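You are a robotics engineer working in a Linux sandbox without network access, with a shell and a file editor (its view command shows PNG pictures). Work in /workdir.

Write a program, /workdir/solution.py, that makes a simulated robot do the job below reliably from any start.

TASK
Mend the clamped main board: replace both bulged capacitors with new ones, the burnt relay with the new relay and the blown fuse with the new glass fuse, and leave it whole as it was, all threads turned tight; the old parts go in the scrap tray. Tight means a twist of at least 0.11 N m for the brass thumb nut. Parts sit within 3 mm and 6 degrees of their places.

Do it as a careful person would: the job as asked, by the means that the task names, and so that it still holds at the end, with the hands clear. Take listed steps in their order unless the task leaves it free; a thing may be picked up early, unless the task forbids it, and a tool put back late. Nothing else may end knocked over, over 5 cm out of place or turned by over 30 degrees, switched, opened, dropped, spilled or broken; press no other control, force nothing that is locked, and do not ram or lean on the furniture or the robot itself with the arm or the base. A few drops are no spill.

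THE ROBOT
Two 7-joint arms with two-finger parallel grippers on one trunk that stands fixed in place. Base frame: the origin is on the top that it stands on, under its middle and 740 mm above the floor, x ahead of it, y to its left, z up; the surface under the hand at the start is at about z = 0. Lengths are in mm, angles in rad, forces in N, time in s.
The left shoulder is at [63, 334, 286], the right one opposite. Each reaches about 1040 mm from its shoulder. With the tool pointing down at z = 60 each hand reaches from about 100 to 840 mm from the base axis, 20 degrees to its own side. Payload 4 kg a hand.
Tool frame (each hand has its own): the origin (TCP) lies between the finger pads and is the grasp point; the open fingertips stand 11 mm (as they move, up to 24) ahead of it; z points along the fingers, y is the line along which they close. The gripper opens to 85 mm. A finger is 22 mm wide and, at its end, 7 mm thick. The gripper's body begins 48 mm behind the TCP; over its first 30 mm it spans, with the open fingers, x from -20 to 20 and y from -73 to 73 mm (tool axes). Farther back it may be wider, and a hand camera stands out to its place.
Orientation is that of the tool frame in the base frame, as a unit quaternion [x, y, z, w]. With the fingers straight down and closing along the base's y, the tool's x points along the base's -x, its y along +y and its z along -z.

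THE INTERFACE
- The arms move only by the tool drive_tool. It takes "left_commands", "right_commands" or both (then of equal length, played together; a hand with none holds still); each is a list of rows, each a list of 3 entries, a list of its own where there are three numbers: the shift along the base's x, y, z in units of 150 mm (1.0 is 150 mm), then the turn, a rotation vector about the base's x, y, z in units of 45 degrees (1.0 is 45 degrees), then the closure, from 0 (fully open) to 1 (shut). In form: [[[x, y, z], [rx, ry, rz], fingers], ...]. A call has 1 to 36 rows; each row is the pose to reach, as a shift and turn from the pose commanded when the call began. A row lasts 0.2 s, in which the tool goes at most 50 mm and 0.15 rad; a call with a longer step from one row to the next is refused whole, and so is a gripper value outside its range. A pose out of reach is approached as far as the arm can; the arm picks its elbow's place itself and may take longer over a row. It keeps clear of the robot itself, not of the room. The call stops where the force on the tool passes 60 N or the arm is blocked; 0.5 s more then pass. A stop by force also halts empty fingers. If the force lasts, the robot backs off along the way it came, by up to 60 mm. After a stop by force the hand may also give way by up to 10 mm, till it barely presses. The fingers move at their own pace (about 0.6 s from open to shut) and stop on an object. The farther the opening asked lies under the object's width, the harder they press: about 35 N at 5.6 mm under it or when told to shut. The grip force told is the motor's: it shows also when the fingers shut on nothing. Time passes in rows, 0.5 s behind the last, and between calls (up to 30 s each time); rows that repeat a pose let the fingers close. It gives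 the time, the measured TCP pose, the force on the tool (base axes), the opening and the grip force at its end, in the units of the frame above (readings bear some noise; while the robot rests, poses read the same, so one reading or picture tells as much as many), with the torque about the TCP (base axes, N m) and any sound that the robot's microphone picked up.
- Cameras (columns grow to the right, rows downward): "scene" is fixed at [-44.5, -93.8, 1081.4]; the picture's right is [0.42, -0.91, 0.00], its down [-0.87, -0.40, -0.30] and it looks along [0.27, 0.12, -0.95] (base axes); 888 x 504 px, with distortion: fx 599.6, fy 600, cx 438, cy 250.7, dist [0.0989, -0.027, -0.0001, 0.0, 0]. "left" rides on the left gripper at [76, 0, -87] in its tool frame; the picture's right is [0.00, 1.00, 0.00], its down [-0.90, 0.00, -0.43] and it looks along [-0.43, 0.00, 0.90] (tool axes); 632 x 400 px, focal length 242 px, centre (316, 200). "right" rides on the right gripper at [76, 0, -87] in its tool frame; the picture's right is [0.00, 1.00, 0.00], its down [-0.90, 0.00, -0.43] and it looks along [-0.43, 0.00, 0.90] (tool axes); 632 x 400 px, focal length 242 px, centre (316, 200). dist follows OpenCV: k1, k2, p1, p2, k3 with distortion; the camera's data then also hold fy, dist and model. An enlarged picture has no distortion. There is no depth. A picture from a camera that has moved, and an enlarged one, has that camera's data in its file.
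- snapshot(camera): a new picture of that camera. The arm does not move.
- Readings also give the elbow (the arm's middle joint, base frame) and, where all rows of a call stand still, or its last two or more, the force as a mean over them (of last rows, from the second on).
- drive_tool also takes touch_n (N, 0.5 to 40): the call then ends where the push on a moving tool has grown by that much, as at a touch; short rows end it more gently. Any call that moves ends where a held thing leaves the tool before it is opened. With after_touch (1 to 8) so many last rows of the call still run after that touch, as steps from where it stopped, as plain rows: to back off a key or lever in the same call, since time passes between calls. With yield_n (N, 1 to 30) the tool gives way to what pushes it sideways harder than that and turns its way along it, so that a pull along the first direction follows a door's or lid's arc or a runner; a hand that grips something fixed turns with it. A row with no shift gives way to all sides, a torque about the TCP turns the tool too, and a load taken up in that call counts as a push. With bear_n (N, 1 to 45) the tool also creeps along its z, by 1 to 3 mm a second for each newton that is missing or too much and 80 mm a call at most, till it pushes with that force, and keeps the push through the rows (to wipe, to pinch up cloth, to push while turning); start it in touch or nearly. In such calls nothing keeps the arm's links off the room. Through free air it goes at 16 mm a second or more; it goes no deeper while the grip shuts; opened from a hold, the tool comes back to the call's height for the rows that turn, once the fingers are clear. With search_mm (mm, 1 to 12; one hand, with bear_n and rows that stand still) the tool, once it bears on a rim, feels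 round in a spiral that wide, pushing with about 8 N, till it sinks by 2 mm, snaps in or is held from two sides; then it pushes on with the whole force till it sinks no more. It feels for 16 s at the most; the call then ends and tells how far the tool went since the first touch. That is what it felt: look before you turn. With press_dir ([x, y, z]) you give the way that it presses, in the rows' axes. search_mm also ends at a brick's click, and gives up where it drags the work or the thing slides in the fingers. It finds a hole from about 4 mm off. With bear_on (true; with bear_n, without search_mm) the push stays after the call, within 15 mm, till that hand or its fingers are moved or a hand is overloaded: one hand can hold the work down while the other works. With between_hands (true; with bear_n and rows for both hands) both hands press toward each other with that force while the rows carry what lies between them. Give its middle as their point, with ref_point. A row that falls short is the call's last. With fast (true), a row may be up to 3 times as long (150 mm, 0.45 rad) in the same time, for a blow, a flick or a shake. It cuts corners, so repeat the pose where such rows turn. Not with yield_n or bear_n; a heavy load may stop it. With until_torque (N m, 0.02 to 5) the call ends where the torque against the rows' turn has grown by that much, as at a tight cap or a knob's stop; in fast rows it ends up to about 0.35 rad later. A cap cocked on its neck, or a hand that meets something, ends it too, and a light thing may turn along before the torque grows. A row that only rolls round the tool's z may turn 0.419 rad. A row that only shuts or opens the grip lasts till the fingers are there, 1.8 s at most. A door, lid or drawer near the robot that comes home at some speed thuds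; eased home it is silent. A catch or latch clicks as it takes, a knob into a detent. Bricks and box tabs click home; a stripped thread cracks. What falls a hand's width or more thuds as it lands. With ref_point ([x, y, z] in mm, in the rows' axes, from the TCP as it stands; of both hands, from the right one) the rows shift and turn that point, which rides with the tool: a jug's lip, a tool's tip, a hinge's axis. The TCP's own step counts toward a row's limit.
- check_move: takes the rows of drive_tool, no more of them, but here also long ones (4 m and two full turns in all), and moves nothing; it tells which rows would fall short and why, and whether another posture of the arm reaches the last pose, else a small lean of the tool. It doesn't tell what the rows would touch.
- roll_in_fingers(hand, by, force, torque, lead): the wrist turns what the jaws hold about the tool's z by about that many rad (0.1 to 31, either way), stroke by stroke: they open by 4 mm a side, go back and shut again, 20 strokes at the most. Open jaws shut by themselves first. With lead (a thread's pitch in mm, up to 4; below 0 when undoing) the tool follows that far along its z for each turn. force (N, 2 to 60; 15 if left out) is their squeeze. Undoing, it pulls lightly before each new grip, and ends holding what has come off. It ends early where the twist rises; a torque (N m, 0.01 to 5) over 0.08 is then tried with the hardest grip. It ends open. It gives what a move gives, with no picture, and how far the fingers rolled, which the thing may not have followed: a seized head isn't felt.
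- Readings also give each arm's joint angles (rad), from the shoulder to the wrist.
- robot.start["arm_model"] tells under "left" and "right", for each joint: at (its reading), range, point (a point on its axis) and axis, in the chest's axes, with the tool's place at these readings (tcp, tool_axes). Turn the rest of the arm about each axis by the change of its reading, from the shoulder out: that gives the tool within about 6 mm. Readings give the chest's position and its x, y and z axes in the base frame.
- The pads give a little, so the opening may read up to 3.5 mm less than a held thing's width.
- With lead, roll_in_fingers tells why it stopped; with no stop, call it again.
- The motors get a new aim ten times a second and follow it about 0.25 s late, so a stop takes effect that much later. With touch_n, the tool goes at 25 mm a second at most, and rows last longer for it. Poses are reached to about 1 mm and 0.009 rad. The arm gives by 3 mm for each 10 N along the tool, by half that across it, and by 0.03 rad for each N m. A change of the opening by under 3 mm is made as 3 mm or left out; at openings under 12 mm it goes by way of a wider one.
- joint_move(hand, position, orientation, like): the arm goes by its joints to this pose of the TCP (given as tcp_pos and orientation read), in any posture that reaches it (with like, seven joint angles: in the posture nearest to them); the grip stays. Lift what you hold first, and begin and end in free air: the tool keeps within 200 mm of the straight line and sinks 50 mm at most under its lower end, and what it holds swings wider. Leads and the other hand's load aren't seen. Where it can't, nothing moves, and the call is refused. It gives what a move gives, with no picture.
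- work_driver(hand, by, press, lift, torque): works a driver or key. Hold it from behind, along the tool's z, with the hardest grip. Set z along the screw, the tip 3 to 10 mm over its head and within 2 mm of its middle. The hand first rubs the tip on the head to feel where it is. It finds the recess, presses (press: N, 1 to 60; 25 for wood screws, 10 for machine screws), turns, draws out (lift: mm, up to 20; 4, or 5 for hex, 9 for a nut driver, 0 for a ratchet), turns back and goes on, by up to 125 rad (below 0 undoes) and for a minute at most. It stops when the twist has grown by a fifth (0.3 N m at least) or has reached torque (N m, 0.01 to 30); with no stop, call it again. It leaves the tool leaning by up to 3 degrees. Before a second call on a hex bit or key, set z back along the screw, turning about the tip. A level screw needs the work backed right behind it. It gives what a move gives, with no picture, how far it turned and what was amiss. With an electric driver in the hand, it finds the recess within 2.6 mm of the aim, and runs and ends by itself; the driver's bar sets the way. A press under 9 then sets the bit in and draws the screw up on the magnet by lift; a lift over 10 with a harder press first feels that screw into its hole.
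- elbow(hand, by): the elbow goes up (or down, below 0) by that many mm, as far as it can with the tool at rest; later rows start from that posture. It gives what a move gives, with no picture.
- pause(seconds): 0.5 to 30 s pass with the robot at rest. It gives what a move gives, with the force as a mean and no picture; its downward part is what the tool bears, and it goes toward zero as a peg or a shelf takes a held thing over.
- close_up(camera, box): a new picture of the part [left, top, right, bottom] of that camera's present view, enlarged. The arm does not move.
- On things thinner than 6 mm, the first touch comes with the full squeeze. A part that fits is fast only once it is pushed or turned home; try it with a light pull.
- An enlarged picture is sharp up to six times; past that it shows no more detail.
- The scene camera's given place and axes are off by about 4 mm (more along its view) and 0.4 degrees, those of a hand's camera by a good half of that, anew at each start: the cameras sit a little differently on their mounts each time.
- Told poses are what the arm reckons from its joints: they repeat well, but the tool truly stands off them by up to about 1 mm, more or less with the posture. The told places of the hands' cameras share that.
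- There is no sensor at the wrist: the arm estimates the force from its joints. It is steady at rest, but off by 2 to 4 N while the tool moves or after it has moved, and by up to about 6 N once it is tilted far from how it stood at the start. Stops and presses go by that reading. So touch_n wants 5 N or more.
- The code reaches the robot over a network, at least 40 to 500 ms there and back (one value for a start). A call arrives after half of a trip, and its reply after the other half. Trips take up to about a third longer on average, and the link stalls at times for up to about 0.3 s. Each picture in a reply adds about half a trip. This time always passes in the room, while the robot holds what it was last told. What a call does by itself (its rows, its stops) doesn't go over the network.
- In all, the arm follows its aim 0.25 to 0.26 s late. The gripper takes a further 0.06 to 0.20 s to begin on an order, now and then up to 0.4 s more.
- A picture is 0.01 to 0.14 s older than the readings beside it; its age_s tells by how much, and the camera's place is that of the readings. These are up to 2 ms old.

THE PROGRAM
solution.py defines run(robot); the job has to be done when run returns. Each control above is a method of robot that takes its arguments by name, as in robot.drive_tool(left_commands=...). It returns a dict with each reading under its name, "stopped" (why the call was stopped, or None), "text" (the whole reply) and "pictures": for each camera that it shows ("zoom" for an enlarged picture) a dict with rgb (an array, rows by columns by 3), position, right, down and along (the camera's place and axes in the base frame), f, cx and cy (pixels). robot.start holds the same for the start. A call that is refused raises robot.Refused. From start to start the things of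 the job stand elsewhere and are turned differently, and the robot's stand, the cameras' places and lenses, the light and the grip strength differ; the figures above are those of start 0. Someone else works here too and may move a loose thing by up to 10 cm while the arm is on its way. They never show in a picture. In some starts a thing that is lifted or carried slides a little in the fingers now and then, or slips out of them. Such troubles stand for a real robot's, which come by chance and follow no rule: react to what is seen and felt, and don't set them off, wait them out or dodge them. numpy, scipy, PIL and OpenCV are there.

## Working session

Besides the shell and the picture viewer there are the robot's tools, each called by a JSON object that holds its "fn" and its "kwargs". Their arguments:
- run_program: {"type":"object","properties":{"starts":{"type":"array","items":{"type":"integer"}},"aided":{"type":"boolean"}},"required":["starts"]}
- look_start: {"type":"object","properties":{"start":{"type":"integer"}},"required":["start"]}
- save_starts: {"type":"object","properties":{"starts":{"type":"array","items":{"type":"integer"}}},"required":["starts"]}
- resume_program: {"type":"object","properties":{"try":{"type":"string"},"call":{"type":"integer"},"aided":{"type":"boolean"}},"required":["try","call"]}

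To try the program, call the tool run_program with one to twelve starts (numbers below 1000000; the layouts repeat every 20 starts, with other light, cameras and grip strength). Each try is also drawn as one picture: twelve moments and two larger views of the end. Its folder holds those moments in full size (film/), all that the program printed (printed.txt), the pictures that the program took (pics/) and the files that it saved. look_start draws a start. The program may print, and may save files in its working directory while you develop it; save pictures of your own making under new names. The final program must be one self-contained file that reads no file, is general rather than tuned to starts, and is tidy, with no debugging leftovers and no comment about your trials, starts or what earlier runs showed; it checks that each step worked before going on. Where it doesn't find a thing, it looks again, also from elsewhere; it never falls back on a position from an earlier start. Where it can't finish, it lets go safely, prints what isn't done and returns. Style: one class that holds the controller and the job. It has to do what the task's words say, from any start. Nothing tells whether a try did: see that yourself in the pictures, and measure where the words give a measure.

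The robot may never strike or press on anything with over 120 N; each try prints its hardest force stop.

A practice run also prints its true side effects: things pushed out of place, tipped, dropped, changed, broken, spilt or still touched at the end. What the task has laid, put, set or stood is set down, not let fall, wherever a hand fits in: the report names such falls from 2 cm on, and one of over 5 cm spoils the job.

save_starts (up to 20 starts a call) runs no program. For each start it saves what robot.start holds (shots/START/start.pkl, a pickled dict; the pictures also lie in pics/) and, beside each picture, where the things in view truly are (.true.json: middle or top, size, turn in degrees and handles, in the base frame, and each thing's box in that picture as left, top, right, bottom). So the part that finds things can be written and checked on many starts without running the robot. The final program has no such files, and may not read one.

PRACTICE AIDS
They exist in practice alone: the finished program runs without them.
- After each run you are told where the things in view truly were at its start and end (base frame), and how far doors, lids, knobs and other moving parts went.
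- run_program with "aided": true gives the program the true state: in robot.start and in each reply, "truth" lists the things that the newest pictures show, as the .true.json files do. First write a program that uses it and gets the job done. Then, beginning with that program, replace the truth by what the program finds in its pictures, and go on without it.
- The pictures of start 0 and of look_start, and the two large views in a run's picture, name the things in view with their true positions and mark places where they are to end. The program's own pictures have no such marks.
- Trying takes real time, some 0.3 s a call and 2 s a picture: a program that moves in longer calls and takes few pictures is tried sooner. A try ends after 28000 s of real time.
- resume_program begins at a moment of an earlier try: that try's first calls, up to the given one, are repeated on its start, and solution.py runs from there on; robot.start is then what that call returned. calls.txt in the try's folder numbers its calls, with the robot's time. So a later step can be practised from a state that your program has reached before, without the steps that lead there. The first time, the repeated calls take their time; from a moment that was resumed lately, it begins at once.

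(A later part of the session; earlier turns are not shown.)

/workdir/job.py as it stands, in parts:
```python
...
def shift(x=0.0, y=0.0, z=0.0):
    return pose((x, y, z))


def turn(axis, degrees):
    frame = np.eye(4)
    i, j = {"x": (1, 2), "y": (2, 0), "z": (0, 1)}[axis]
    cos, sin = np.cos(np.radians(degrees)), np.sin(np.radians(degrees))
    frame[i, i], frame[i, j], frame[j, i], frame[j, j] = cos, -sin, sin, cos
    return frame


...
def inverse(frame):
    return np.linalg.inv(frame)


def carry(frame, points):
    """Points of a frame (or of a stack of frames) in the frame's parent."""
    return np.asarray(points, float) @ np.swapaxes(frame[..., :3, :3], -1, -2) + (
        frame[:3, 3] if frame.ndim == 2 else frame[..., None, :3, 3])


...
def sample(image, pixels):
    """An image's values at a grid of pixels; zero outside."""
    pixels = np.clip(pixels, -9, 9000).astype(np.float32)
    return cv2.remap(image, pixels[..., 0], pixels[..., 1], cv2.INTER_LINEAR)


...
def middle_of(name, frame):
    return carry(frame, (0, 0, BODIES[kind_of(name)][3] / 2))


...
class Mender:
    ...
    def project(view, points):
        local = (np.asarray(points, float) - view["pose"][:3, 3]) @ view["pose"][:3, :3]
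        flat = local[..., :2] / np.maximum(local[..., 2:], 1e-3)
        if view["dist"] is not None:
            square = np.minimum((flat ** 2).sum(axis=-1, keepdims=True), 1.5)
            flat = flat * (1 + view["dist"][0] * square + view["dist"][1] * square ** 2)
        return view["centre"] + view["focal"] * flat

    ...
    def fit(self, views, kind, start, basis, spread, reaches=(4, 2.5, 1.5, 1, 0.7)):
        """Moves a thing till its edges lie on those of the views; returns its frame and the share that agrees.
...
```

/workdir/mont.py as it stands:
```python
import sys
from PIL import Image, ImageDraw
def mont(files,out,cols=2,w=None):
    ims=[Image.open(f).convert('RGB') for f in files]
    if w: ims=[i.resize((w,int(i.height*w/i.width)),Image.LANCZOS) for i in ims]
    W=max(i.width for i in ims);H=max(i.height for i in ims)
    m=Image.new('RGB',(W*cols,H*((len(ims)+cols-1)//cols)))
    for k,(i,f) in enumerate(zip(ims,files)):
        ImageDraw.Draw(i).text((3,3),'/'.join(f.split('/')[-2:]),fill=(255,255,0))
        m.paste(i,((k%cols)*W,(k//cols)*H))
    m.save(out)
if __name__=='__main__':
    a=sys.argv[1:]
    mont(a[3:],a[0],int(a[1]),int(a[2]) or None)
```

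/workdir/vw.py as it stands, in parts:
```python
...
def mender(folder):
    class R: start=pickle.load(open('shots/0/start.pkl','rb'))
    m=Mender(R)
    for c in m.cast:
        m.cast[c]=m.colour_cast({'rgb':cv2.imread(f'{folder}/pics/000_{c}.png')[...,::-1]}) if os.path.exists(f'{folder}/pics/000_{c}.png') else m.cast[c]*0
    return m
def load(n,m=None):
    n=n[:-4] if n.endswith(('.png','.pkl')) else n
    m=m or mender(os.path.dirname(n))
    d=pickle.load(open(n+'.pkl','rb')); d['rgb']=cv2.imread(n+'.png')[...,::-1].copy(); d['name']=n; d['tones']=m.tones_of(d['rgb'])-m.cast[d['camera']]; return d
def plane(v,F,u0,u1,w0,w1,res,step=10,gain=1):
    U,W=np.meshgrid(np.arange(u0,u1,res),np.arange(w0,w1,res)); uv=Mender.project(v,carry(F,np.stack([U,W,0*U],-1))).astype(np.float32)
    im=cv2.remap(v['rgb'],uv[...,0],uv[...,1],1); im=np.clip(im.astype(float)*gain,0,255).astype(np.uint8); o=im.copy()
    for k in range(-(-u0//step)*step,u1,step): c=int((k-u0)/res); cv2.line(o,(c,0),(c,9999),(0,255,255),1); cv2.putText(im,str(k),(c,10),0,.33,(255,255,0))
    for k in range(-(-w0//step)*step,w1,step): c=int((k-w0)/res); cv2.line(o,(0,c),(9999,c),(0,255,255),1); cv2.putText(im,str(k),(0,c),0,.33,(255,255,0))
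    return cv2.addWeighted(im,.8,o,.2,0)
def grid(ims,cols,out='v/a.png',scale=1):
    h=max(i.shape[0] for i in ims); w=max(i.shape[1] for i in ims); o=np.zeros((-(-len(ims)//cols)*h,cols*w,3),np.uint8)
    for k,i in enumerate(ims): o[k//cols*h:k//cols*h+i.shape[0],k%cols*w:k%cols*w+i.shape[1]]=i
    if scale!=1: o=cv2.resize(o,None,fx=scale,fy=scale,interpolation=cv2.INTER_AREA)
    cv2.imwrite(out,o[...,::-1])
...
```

```bash
cd /workdir && cat fake.py layouts.py ed.py; python3 -c "
import json
for n in range(20):
    t=json.load(open(f'shots/{n}/pics/000_scene.true.json')) if False else None
"; ls shots/0 shots/0/pics
```

```text
"""offline kinematic stand-in for checking the planner"""
import pickle,json,sys,time,numpy as np,importlib
import job; from job import *
def truth(s):
    out={}
    for c in ['scene','left','right']:
        for t in json.load(open(f'shots/{s}/pics/000_{c}.true.json'))['things']:
            out[(t['name'],tuple(t.get('centre',t.get('top'))))]=t
    if s==12:
        for t in truth(32): out[(t['name'],tuple(t.get('centre',t.get('top'))))]=t
    return list(out.values())
class Fake:
    class Refused(Exception): pass
    def __init__(f,s):
        f.start=pickle.load(open(f'shots/{s}/start.pkl','rb')); f.q={h:np.array(f.start[h+'_joint angles']) for h in OTHER}; f.op={h:85. for h in OTHER}; f.t=0; f.want=0; f.n=0; f.low=[]
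    def reply(f):
        r={'stopped':None,'text':'heard: snap','t':f.t}; f.n+=1
        for h in OTHER:
            T=f.m.forward(h,f.q[h][None])[0][0]
            r.update({h+'_tcp_pos':T[:3,3].tolist(),h+'_orientation':Rotation.from_matrix(T[:3,:3]).as_quat().tolist(),h+'_joint angles':f.q[h].tolist(),h+'_opening':f.op[h],h+'_wrist_force':[0,0,0]})
        return r
    def joint_move(f,hand,position,orientation,like):
        f.t+=0.8+np.abs(f.q[hand]-like).max()/.35; f.q[hand]=np.array(like); return f.reply()
    def drive_tool(f,left_commands=None,right_commands=None,**kw):
        h=LEFT if left_commands else RIGHT; rows=left_commands or right_commands
        T=f.m.forward(h,f.q[h][None])[0][0]
        for d,r,c in rows:
            G=pose(T[:3,3]+np.array(d)*150,Rotation.from_rotvec(np.array(r)*np.pi/4).as_matrix()@T[:3,:3])
            q,e=f.m.converge(h,f.q[h][None],G[None],4); f.q[h]=q[0]
            if e[0]<0.03: print('   !! poor ease',h,e,q.round(2))
        w=85*(1-c); f.op[h]=w if w>0 else (f.op[h] if f.m.held[h] else f.want); f.t+=.2*len(rows)+.7
        return f.reply()
def leaflet_solid(c,yaw):
    F=shift(c[0],c[1])@turn('z',yaw+90)@shift(x=-96.5)
    return [solid(F@turn('y',27),0,8,-210,210,0,298),solid(F,60,193,-210,210,0,110)]
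class Sim(Mender):
    def close_on(s,hand,name,frame,width): s.robot.want=width-1.5; return super().close_on(hand,name,frame,width)
    def glance(s,hand,name): return True
    def measure_hold(s,hand): pass
    def sight_in_hand(s,looker,holder): return s.tool(holder)@s.held[holder][1]
    def tray_spots(s,hand): return [(0,carry(s.tray,(x,y,4))) for x,y in ((-30,-15),(30,-15))]
    def setup(s,n,rng):
        tr=truth(n); g=lambda k:[t for t in tr if t['name']==k]
        c=g('shield cover')[0]['centre']; s.furnish(shift(c[0],c[1])); B=s.board
        L=g('main board leaflet')[0]; s.solids['leaflet']=leaflet_solid(L['centre'],L['yaw'])
        s.tray=B@shift(130,250)
        s.solids['tray']=[solid(s.tray,*b) for b in [(-75,75,-60,60,0,4),(-75,-71,-60,60,0,28),(71,75,-60,60,0,28),(-75,75,-60,-56,0,28),(-75,75,56,60,0,28)]]
        s.solids['foam']=[solid(B,-69,148,-289,-236,0,20)]
        s.things['new fuse']=B@shift(-46,-260,31)@turn('x',90)@shift(z=-16)
        s.news=[]
        for nm,t in list(zip(['first new capacitor','second new capacitor'],g('filter capacitor')))+[('new relay',t) for t in g('relay')]:
            h=BODIES[kind_of(nm)][3]
            a=t['yaw']+180
            s.things[nm]=shift(*t['centre'])@turn('z',a)@turn('y',90)@turn('z',90 if 'relay' in nm else rng.uniform(0,360))@shift(z=-h/2+3); s.news.append(nm)
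def trial(n,seed=0):
    f=Fake(n); m=Sim(f); f.m=m; m.now.update(f.reply()); m.setup(n,np.random.default_rng(seed+n*100)); log=[]
    def step(tag,fn):
        t0=time.time(); t=f.t
        try: fn(); log.append(f'{tag}:{f.t-t:.0f}/{time.time()-t0:.0f}')
        except RuntimeError as e: log.append(f'{tag}:FAIL({e})'); m.held={LEFT:None,RIGHT:None}
    def out(name):
        k=kind_of(name); m.take(RIGHT,name,lambda fr:m.top_grips(name,fr,TOP_GRIP[k]),2*BODIES[k][0]); m.scrap(RIGHT)
    def ins(name,seat):
        m.fetch(name); m.work_with(RIGHT); m.put(RIGHT,[(0,m.seats[seat])])
    step('n1',lambda:m.take_nut_off('left nut')); step('n2',lambda:m.take_nut_off('right nut')); step('cv',m.take_cover_off)
    for nm,seat in zip(['first new capacitor','second new capacitor','new relay'],['left capacitor','right capacitor','relay']):
        step('out',lambda:out(seat))
        if nm in m.things: step('in',lambda:ins(nm,seat))
    def fo():
        for h in (LEFT,RIGHT):
            if m.can_take(h,'fuse',m.fuse_grips(m.things['fuse']),15,['clips']): break
        log.append(h[0]); m.take(h,'fuse',m.fuse_grips,6.3,['clips']); m.scrap(h)
    def fi():
        for h in (LEFT,RIGHT):
            if m.can_take(h,'fuse',m.fuse_grips(m.seats['fuse']),15,['clips']) and m.can_take(h,'new fuse',m.fuse_grips(m.things['new fuse']),15): break
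        log.append(h[0]); m.take(h,'new fuse',m.fuse_grips,6.3); S=m.seats['fuse']; c=shift(*middle_of('fuse',S))
        F=m.tool(h)@m.held[h][1]; F=shift(*(middle_of('fuse',S)-middle_of('fuse',F)))@F
        m.put(h,[(0,c@turn('z',a)@inverse(c)@F) for a in (0,180)],['clips'])
    step('fo',fo); step('fi',fi)
    print(n,f'T={f.t:.0f} calls={f.n}',' '.join(log),flush=True)
if __name__=='__main__':
    for n in sys.argv[1:]: trial(int(n))
LAYOUTS={0: {'c': [240.0, 30.0], 'leaf': ([516.0, -33.0], -98.0), 'parts': [('capacitor', [309.0, -311.0, 11.0], 36.0), ('capacitor', [134.0, -269.0, 11.0], 42.0), ('relay', [196.0, -131.0, 7.0], 106.0)]}, 1: {'c': [290.0, 130.0], 'leaf': ([620.0, 28.0], -88.0), 'parts': [('capacitor', [469.0, -77.0, 11.0], 155.0), ('capacitor', [158.0, -30.0, 11.0], 28.0), ('relay', [377.0, -66.0, 7.0], -126.0)]}, 2: {'c': [190.0, 80.0], 'leaf': ([497.0, 15.0], -82.0), 'parts': [('capacitor', [318.0, -220.0, 11.0], -88.0), ('capacitor', [88.0, -160.0, 11.0], 125.0), ('relay', [100.0, -61.0, 7.0], -79.0)]}, 3: {'c': [240.0, 80.0], 'leaf': ([537.0, -10.0], -91.0), 'parts': [('capacitor', [126.0, -8.0, 11.0], -33.0), ('capacitor', [108.0, -70.0, 11.0], -129.0), ('relay', [292.0, -261.0, 7.0], -105.0)]}, 4: {'c': [240.0, 30.0], 'leaf': ([526.0, -18.0], -95.0), 'parts': [('capacitor', [153.0, -261.0, 11.0], -93.0), ('capacitor', [206.0, -302.0, 11.0], -117.0), ('relay', [446.0, -269.0, 7.0], -130.0)]}, 5: {'c': [290.0, 30.0], 'leaf': ([571.0, -23.0], -89.0), 'parts': [('capacitor', [363.0, -184.0, 11.0], -17.0), ('capacitor', [470.0, -280.0, 11.0], -177.0), ('relay', [157.0, 39.0, 7.0], 165.0)]}, 6: {'c': [290.0, 80.0], 'leaf': ([621.0, 4.0], -90.0), 'parts': [('capacitor', [486.0, -91.0, 11.0], -89.0), ('capacitor', [292.0, -101.0, 11.0], 111.0), ('relay',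 [345.0, -103.0, 7.0], -6.0)]}, 7: {'c': [290.0, 180.0], 'leaf': ([584.0, 40.0], -84.0), 'parts': [('capacitor', [164.0, -2.0, 11.0], 85.0), ('capacitor', [196.0, -154.0, 11.0], -27.0), ('relay', [202.0, 115.0, 7.0], 118.0)]}, 8: {'c': [240.0, 30.0], 'leaf': ([571.0, 22.0], -91.0), 'parts': [('capacitor', [323.0, -180.0, 11.0], -144.0), ('capacitor', [155.0, -75.0, 11.0], 76.0), ('relay', [416.0, -70.0, 7.0], -116.0)]}, 9: {'c': [190.0, 30.0], 'leaf': ([519.0, -30.0], -90.0), 'parts': [('capacitor', [124.0, -136.0, 11.0], -28.0), ('capacitor', [386.0, -262.0, 11.0], 127.0), ('relay', [83.0, 21.0, 7.0], -80.0)]}, 10: {'c': [240.0, 30.0], 'leaf': ([558.0, -33.0], -93.0), 'parts': [('capacitor', [312.0, -290.0, 11.0], -105.0), ('capacitor', [124.0, -99.0, 11.0], 81.0), ('relay', [409.0, -68.0, 7.0], 176.0)]}, 11: {'c': [240.0, 80.0], 'leaf': ([498.0, -1.0], -88.0), 'parts': [('capacitor', [136.0, -248.0, 11.0], -88.0), ('capacitor', [190.0, -233.0, 11.0], 123.0), ('relay', [103.0, 14.0, 7.0], 128.0)]}, 12: {'c': [190.0, 80.0], 'leaf': ([468.0, 25.0], -78.0), 'parts': [('capacitor', [107.0, -146.0, 11.0], -156.0), ('relay', [98.0, -234.0, 7.0], 35.0), ('capacitor', [65, -68, 11], 0)]}, 13: {'c': [240.0, 30.0], 'leaf': ([572.0, 84.0], -91.0), 'parts': [('capacitor', [445.0, -247.0, 11.0], 5.0), ('capacitor', [292.0, -190.0, 11.0], 88.0), ('relay', [195.0, -126.0, 7.0], -63.0)]}, 14: {'c': [290.0, 30.0], 'leaf': ([619.0, -44.0], -89.0), 'parts': [('capacitor', [469.0, -59.0, 11.0], -22.0), ('capacitor', [182.0, -246.0, 11.0], -144.0), ('relay', [327.0, -172.0, 7.0], -65.0)]}, 15: {'c': [190.0, 130.0], 'leaf': ([482.0, 49.0], -81.0), 'parts': [('capacitor', [55.0, 119.0, 11.0], -136.0), ('capacitor', [315.0, -203.0, 11.0], 150.0), ('relay', [156.0, -194.0, 7.0], -22.0)]}, 16: {'c':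 [240.0, 30.0], 'leaf': ([538.0, -14.0], -89.0), 'parts': [('capacitor', [293.0, -137.0, 14.0], -42.0), ('capacitor', [98.0, -122.0, 11.0], 121.0), ('relay', [445.0, -269.0, 7.0], 122.0)]}, 17: {'c': [290.0, 80.0], 'leaf': ([619.0, 35.0], -90.0), 'parts': [('capacitor', [156.0, 39.0, 11.0], 135.0), ('capacitor', [478.0, -73.0, 11.0], 29.0), ('relay', [295.0, -223.0, 7.0], 172.0)]}, 18: {'c': [290.0, 130.0], 'leaf': ([541.0, 60.0], -89.0), 'parts': [('capacitor', [297.0, -73.0, 11.0], -41.0), ('capacitor', [211.0, -1.0, 11.0], -93.0), ('relay', [173.0, 71.0, 7.0], -83.0)]}, 19: {'c': [290.0, 80.0], 'leaf': ([588.0, -60.0], -82.0), 'parts': [('capacitor', [155.0, 56.0, 11.0], 165.0), ('capacitor', [207.0, -114.0, 11.0], -78.0), ('relay', [248.0, -268.0, 7.0], -167.0)]}}
import sys
def sub(f,a,b,n=1):
    f='src/'+f; t=open(f).read()
    assert t.count(a)>=1,(f,a[:60],'missing')
    assert n==0 or t.count(a)==n,(f,a[:60],t.count(a))
    open(f,'w').write(t.replace(a,b))
import re
def method(f,name,new):
    """replace (or delete if new=='') a method of the class"""
    f='src/'+f; t=open(f).read()
    m=re.search(r'\n(    @staticmethod\n)?    def '+name+r'\(.*?(?=\n\n    (@staticmethod|def |# ---)|\n*\Z)',t,re.S)
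    assert m,(f,name)
    open(f,'w').write(t[:m.start()]+('\n'+new.strip('\n') if new else '')+t[m.end()+(0 if new else 1):])
def after(f,name,new):
    f='src/'+f; t=open(f).read()
    m=re.search(r'\n(    @staticmethod\n)?    def '+name+r'\(.*?(?=\n\n    (@staticmethod|def |# ---)|\n*\Z)',t,re.S)
    assert m,(f,name)
    open(f,'w').write(t[:m.end()]+'\n\n'+new.strip('\n')+t[m.end():])
shots/0:
pics
start.pkl

shots/0/pics:
000_left.json
000_left.png
000_left.true.json
000_right.json
000_right.png
000_right.true.json
000_scene.json
000_scene.png
000_scene.true.json
```

```bash
cd /workdir && R=runs/014_start217; python3 mont.py v/a.png 3 520 $R/v027*.png $R/v028*.png $R/v046*.png $R/v047*.png $R/v049*.png $R/v052*.png $R/v119*.png $R/v120*.png $R/v122*.png $R/v123*.png $R/v124*.png $R/v126*.png
```

```text
(no output)
```

View /workdir/v/a.png

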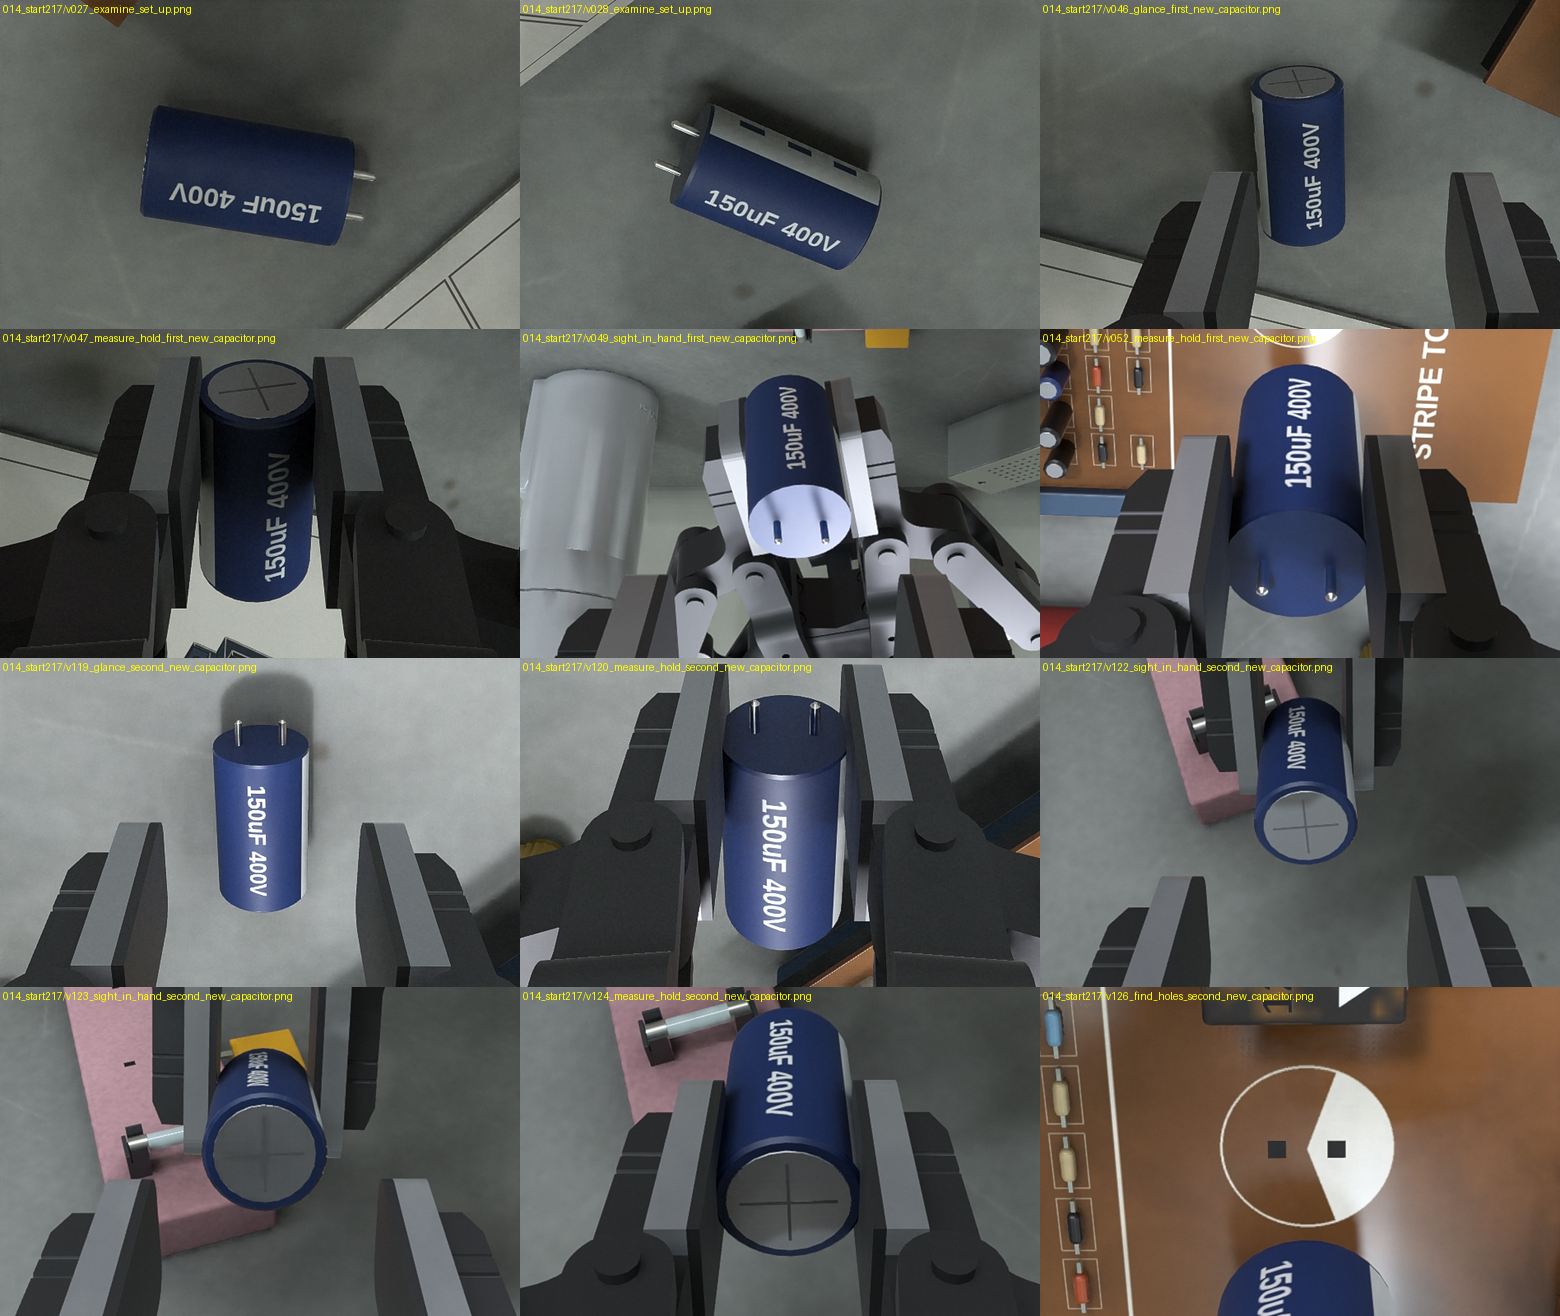

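```bash
cd /workdir && R=runs/014_start217; python3 mont.py v/a.png 3 520 $R/v037*.png $R/v038*.png $R/v039*.png $R/v132*.png $R/v133*.png $R/v138*.png $R/v141*.png $R/v142*.png $R/v144*.png $R/v170*.png $R/v173*.png $R/v174*.png
```

```text
(no output)
```

View /workdir/v/a.png

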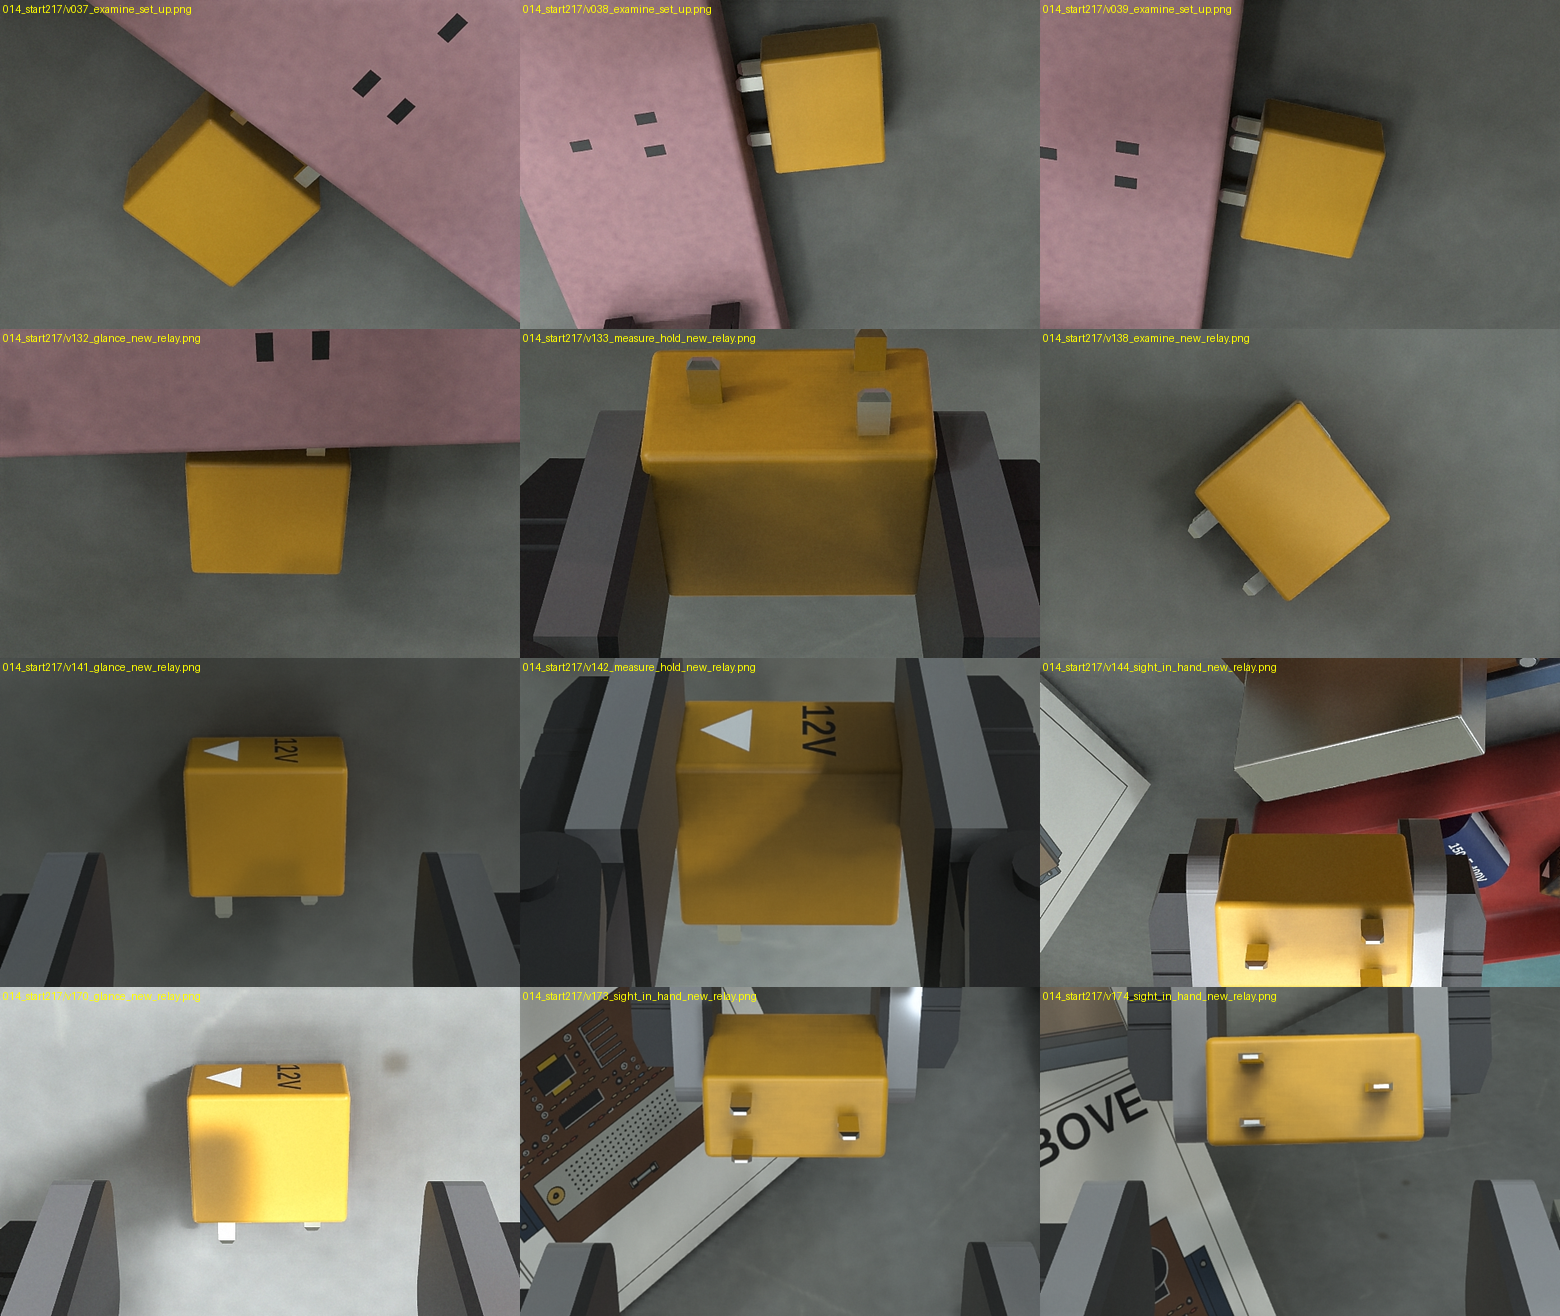

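```bash
cd /workdir && cat > c8.py <<'E'
from vw import *
R='runs/014_start217'; m=mender(R); out=[]
for ids,nm in (((32,33),'second new capacitor'),((27,28),'first new capacitor')):
    V=[load(glob.glob(f'{R}/v{i:03d}*.png')[0],m) for i in ids]
    F=load(glob.glob(f'{R}/v040*.png')[0],m)['things'][nm]
    if nm.startswith('first'): F=F@shift(z=40)@turn('x',180)
    F,sh=m.fit(V,'capacitor',F,shift(*middle_of(nm,F)),(2,2,2,3,3,3)); print(sh,middle_of(nm,F))
    for v in V:
        a,z=np.meshgrid(np.radians(np.arange(0,360,.5)),np.arange(-2,42,.1),indexing='ij')
        P=np.stack([11*np.cos(a),11*np.sin(a),z],-1); eye=carry(inverse(F),v['pose'][:3,3])
        vis=((eye-P)[...,:2]*P[...,:2]).sum(-1)>0
        im=sample(v['rgb'],m.project(v,carry(F,P)))*vis[...,None].astype(np.uint8)
        out.append(np.clip(im*1.6,0,255).astype(np.uint8))
grid(out,4)
E
python3 c8.py
```

```text
0.54850142609994 [158.5   37.53  11.33]
0.753031618925384 [476.63 -74.23  11.58]
```

View /workdir/v/a.png

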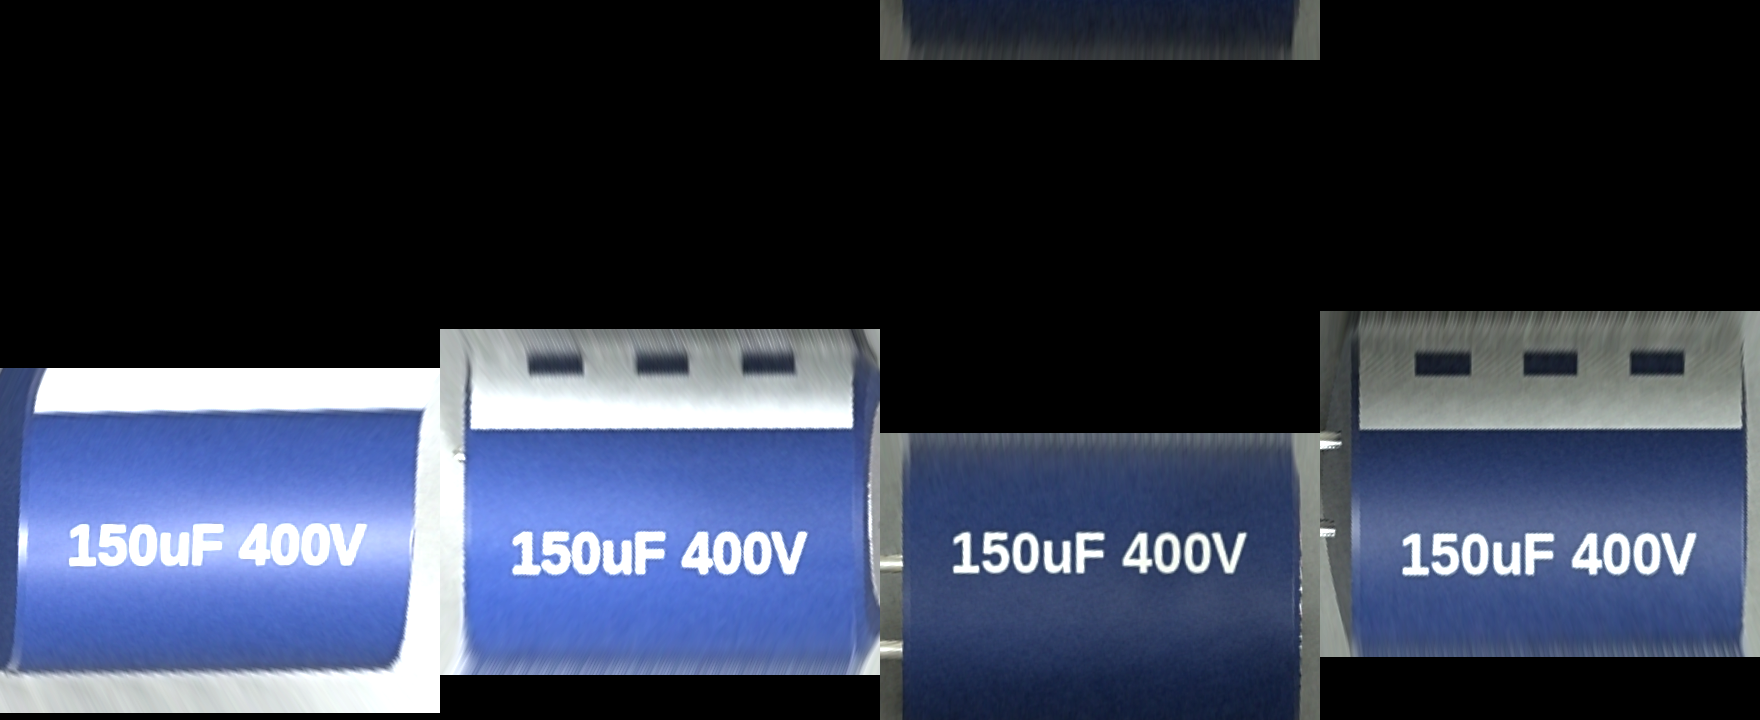

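```bash
cd /workdir && cat > c8.py <<'E'
from vw import *
R='runs/014_start217'; m=mender(R); out=[]
L=lambda i:load(glob.glob(f'{R}/v{i:03d}*.png')[0],m)
V=[L(27),L(28)]; nm='first new capacitor'
F=L(40)['things'][nm]@shift(z=40)@turn('x',180)
F,sh=m.fit(V,'capacitor',F,shift(*middle_of(nm,F)),(2,2,2,3,3,3))
v=V[1]; F,sh=m.fit([v],'capacitor',F,shift(*middle_of(nm,F)),(1,1,1,1,1,1),(1,.7,.5,.4))
A=np.arange(160,300,.25); Z=np.arange(-2,42,.04)
a,z=np.meshgrid(np.radians(A),Z,indexing='ij')
im=sample(v['rgb'],m.project(v,carry(F,np.stack([11*np.cos(a),11*np.sin(a),z],-1))))
g=im[...,0].astype(float); w=(g>75).astype(np.uint8)
for inv,ww in ((0,w),(1,1-w)):
  n,lab,st,c=cv2.connectedComponentsWithStats(ww)
  for x,y,W,H,ar in sorted(st[1:].tolist()):
    if ar>1200 and (not inv or A[y]<200): print(inv,'z %.2f %.2f  a %.1f %.1f'%(Z[x],Z[x+W-1],A[y],A[y+H-1]))
out.append(np.clip(im*1.6,0,255).astype(np.uint8))
# relay top
v=L(170); F=v['things']['new relay']; F=F@shift(z=26)@turn('x',180)
for roll in (0,180):
    G,sh=m.fit([v],'relay',F@turn('z',roll),shift(*middle_of('relay',F)),(2,2,1,2,2,3)); print(sh)
    if roll==0 or sh>b[0]: b=sh,G
t=plane(v,b[1]@shift(z=26)@turn('x',180),-16,16,-9,9,.05,2); 
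v=L(124); n,g=[x for x in v['held'].values() if x][0]; F=v['tool'][v['camera']]@g
F,sh=m.fit([v],'capacitor',F,shift(*middle_of(nm,F)),(2,2,2,3,3,3)); print(sh)
c=plane(v,F@shift(z=40)@turn('x',180),-13,13,-13,13,.05,2,2)
grid([out[0],np.vstack([t,np.pad(c,((0,0),(0,120),(0,0)))])],2)
E
python3 c8.py
```

```text
0 z 0.40 1.24  a 255.2 273.5
0 z 1.24 39.40  a 177.8 214.5
0 z 5.48 8.16  a 266.2 287.2
0 z 8.36 11.16  a 266.0 287.2
0 z 11.36 14.12  a 266.2 287.2
0 z 14.52 17.28  a 270.5 287.2
0 z 17.68 20.64  a 266.2 287.5
0 z 22.36 25.44  a 266.0 287.2
0 z 25.48 28.24  a 266.2 287.2
0 z 28.52 31.24  a 266.2 287.2
0 z 31.24 34.84  a 266.0 287.5
0 z 38.40 41.96  a 160.0 299.8
1 z -2.00 39.92  a 160.0 299.8
0.7090932933548738
0.775044094165749
0.7492714026242105
```

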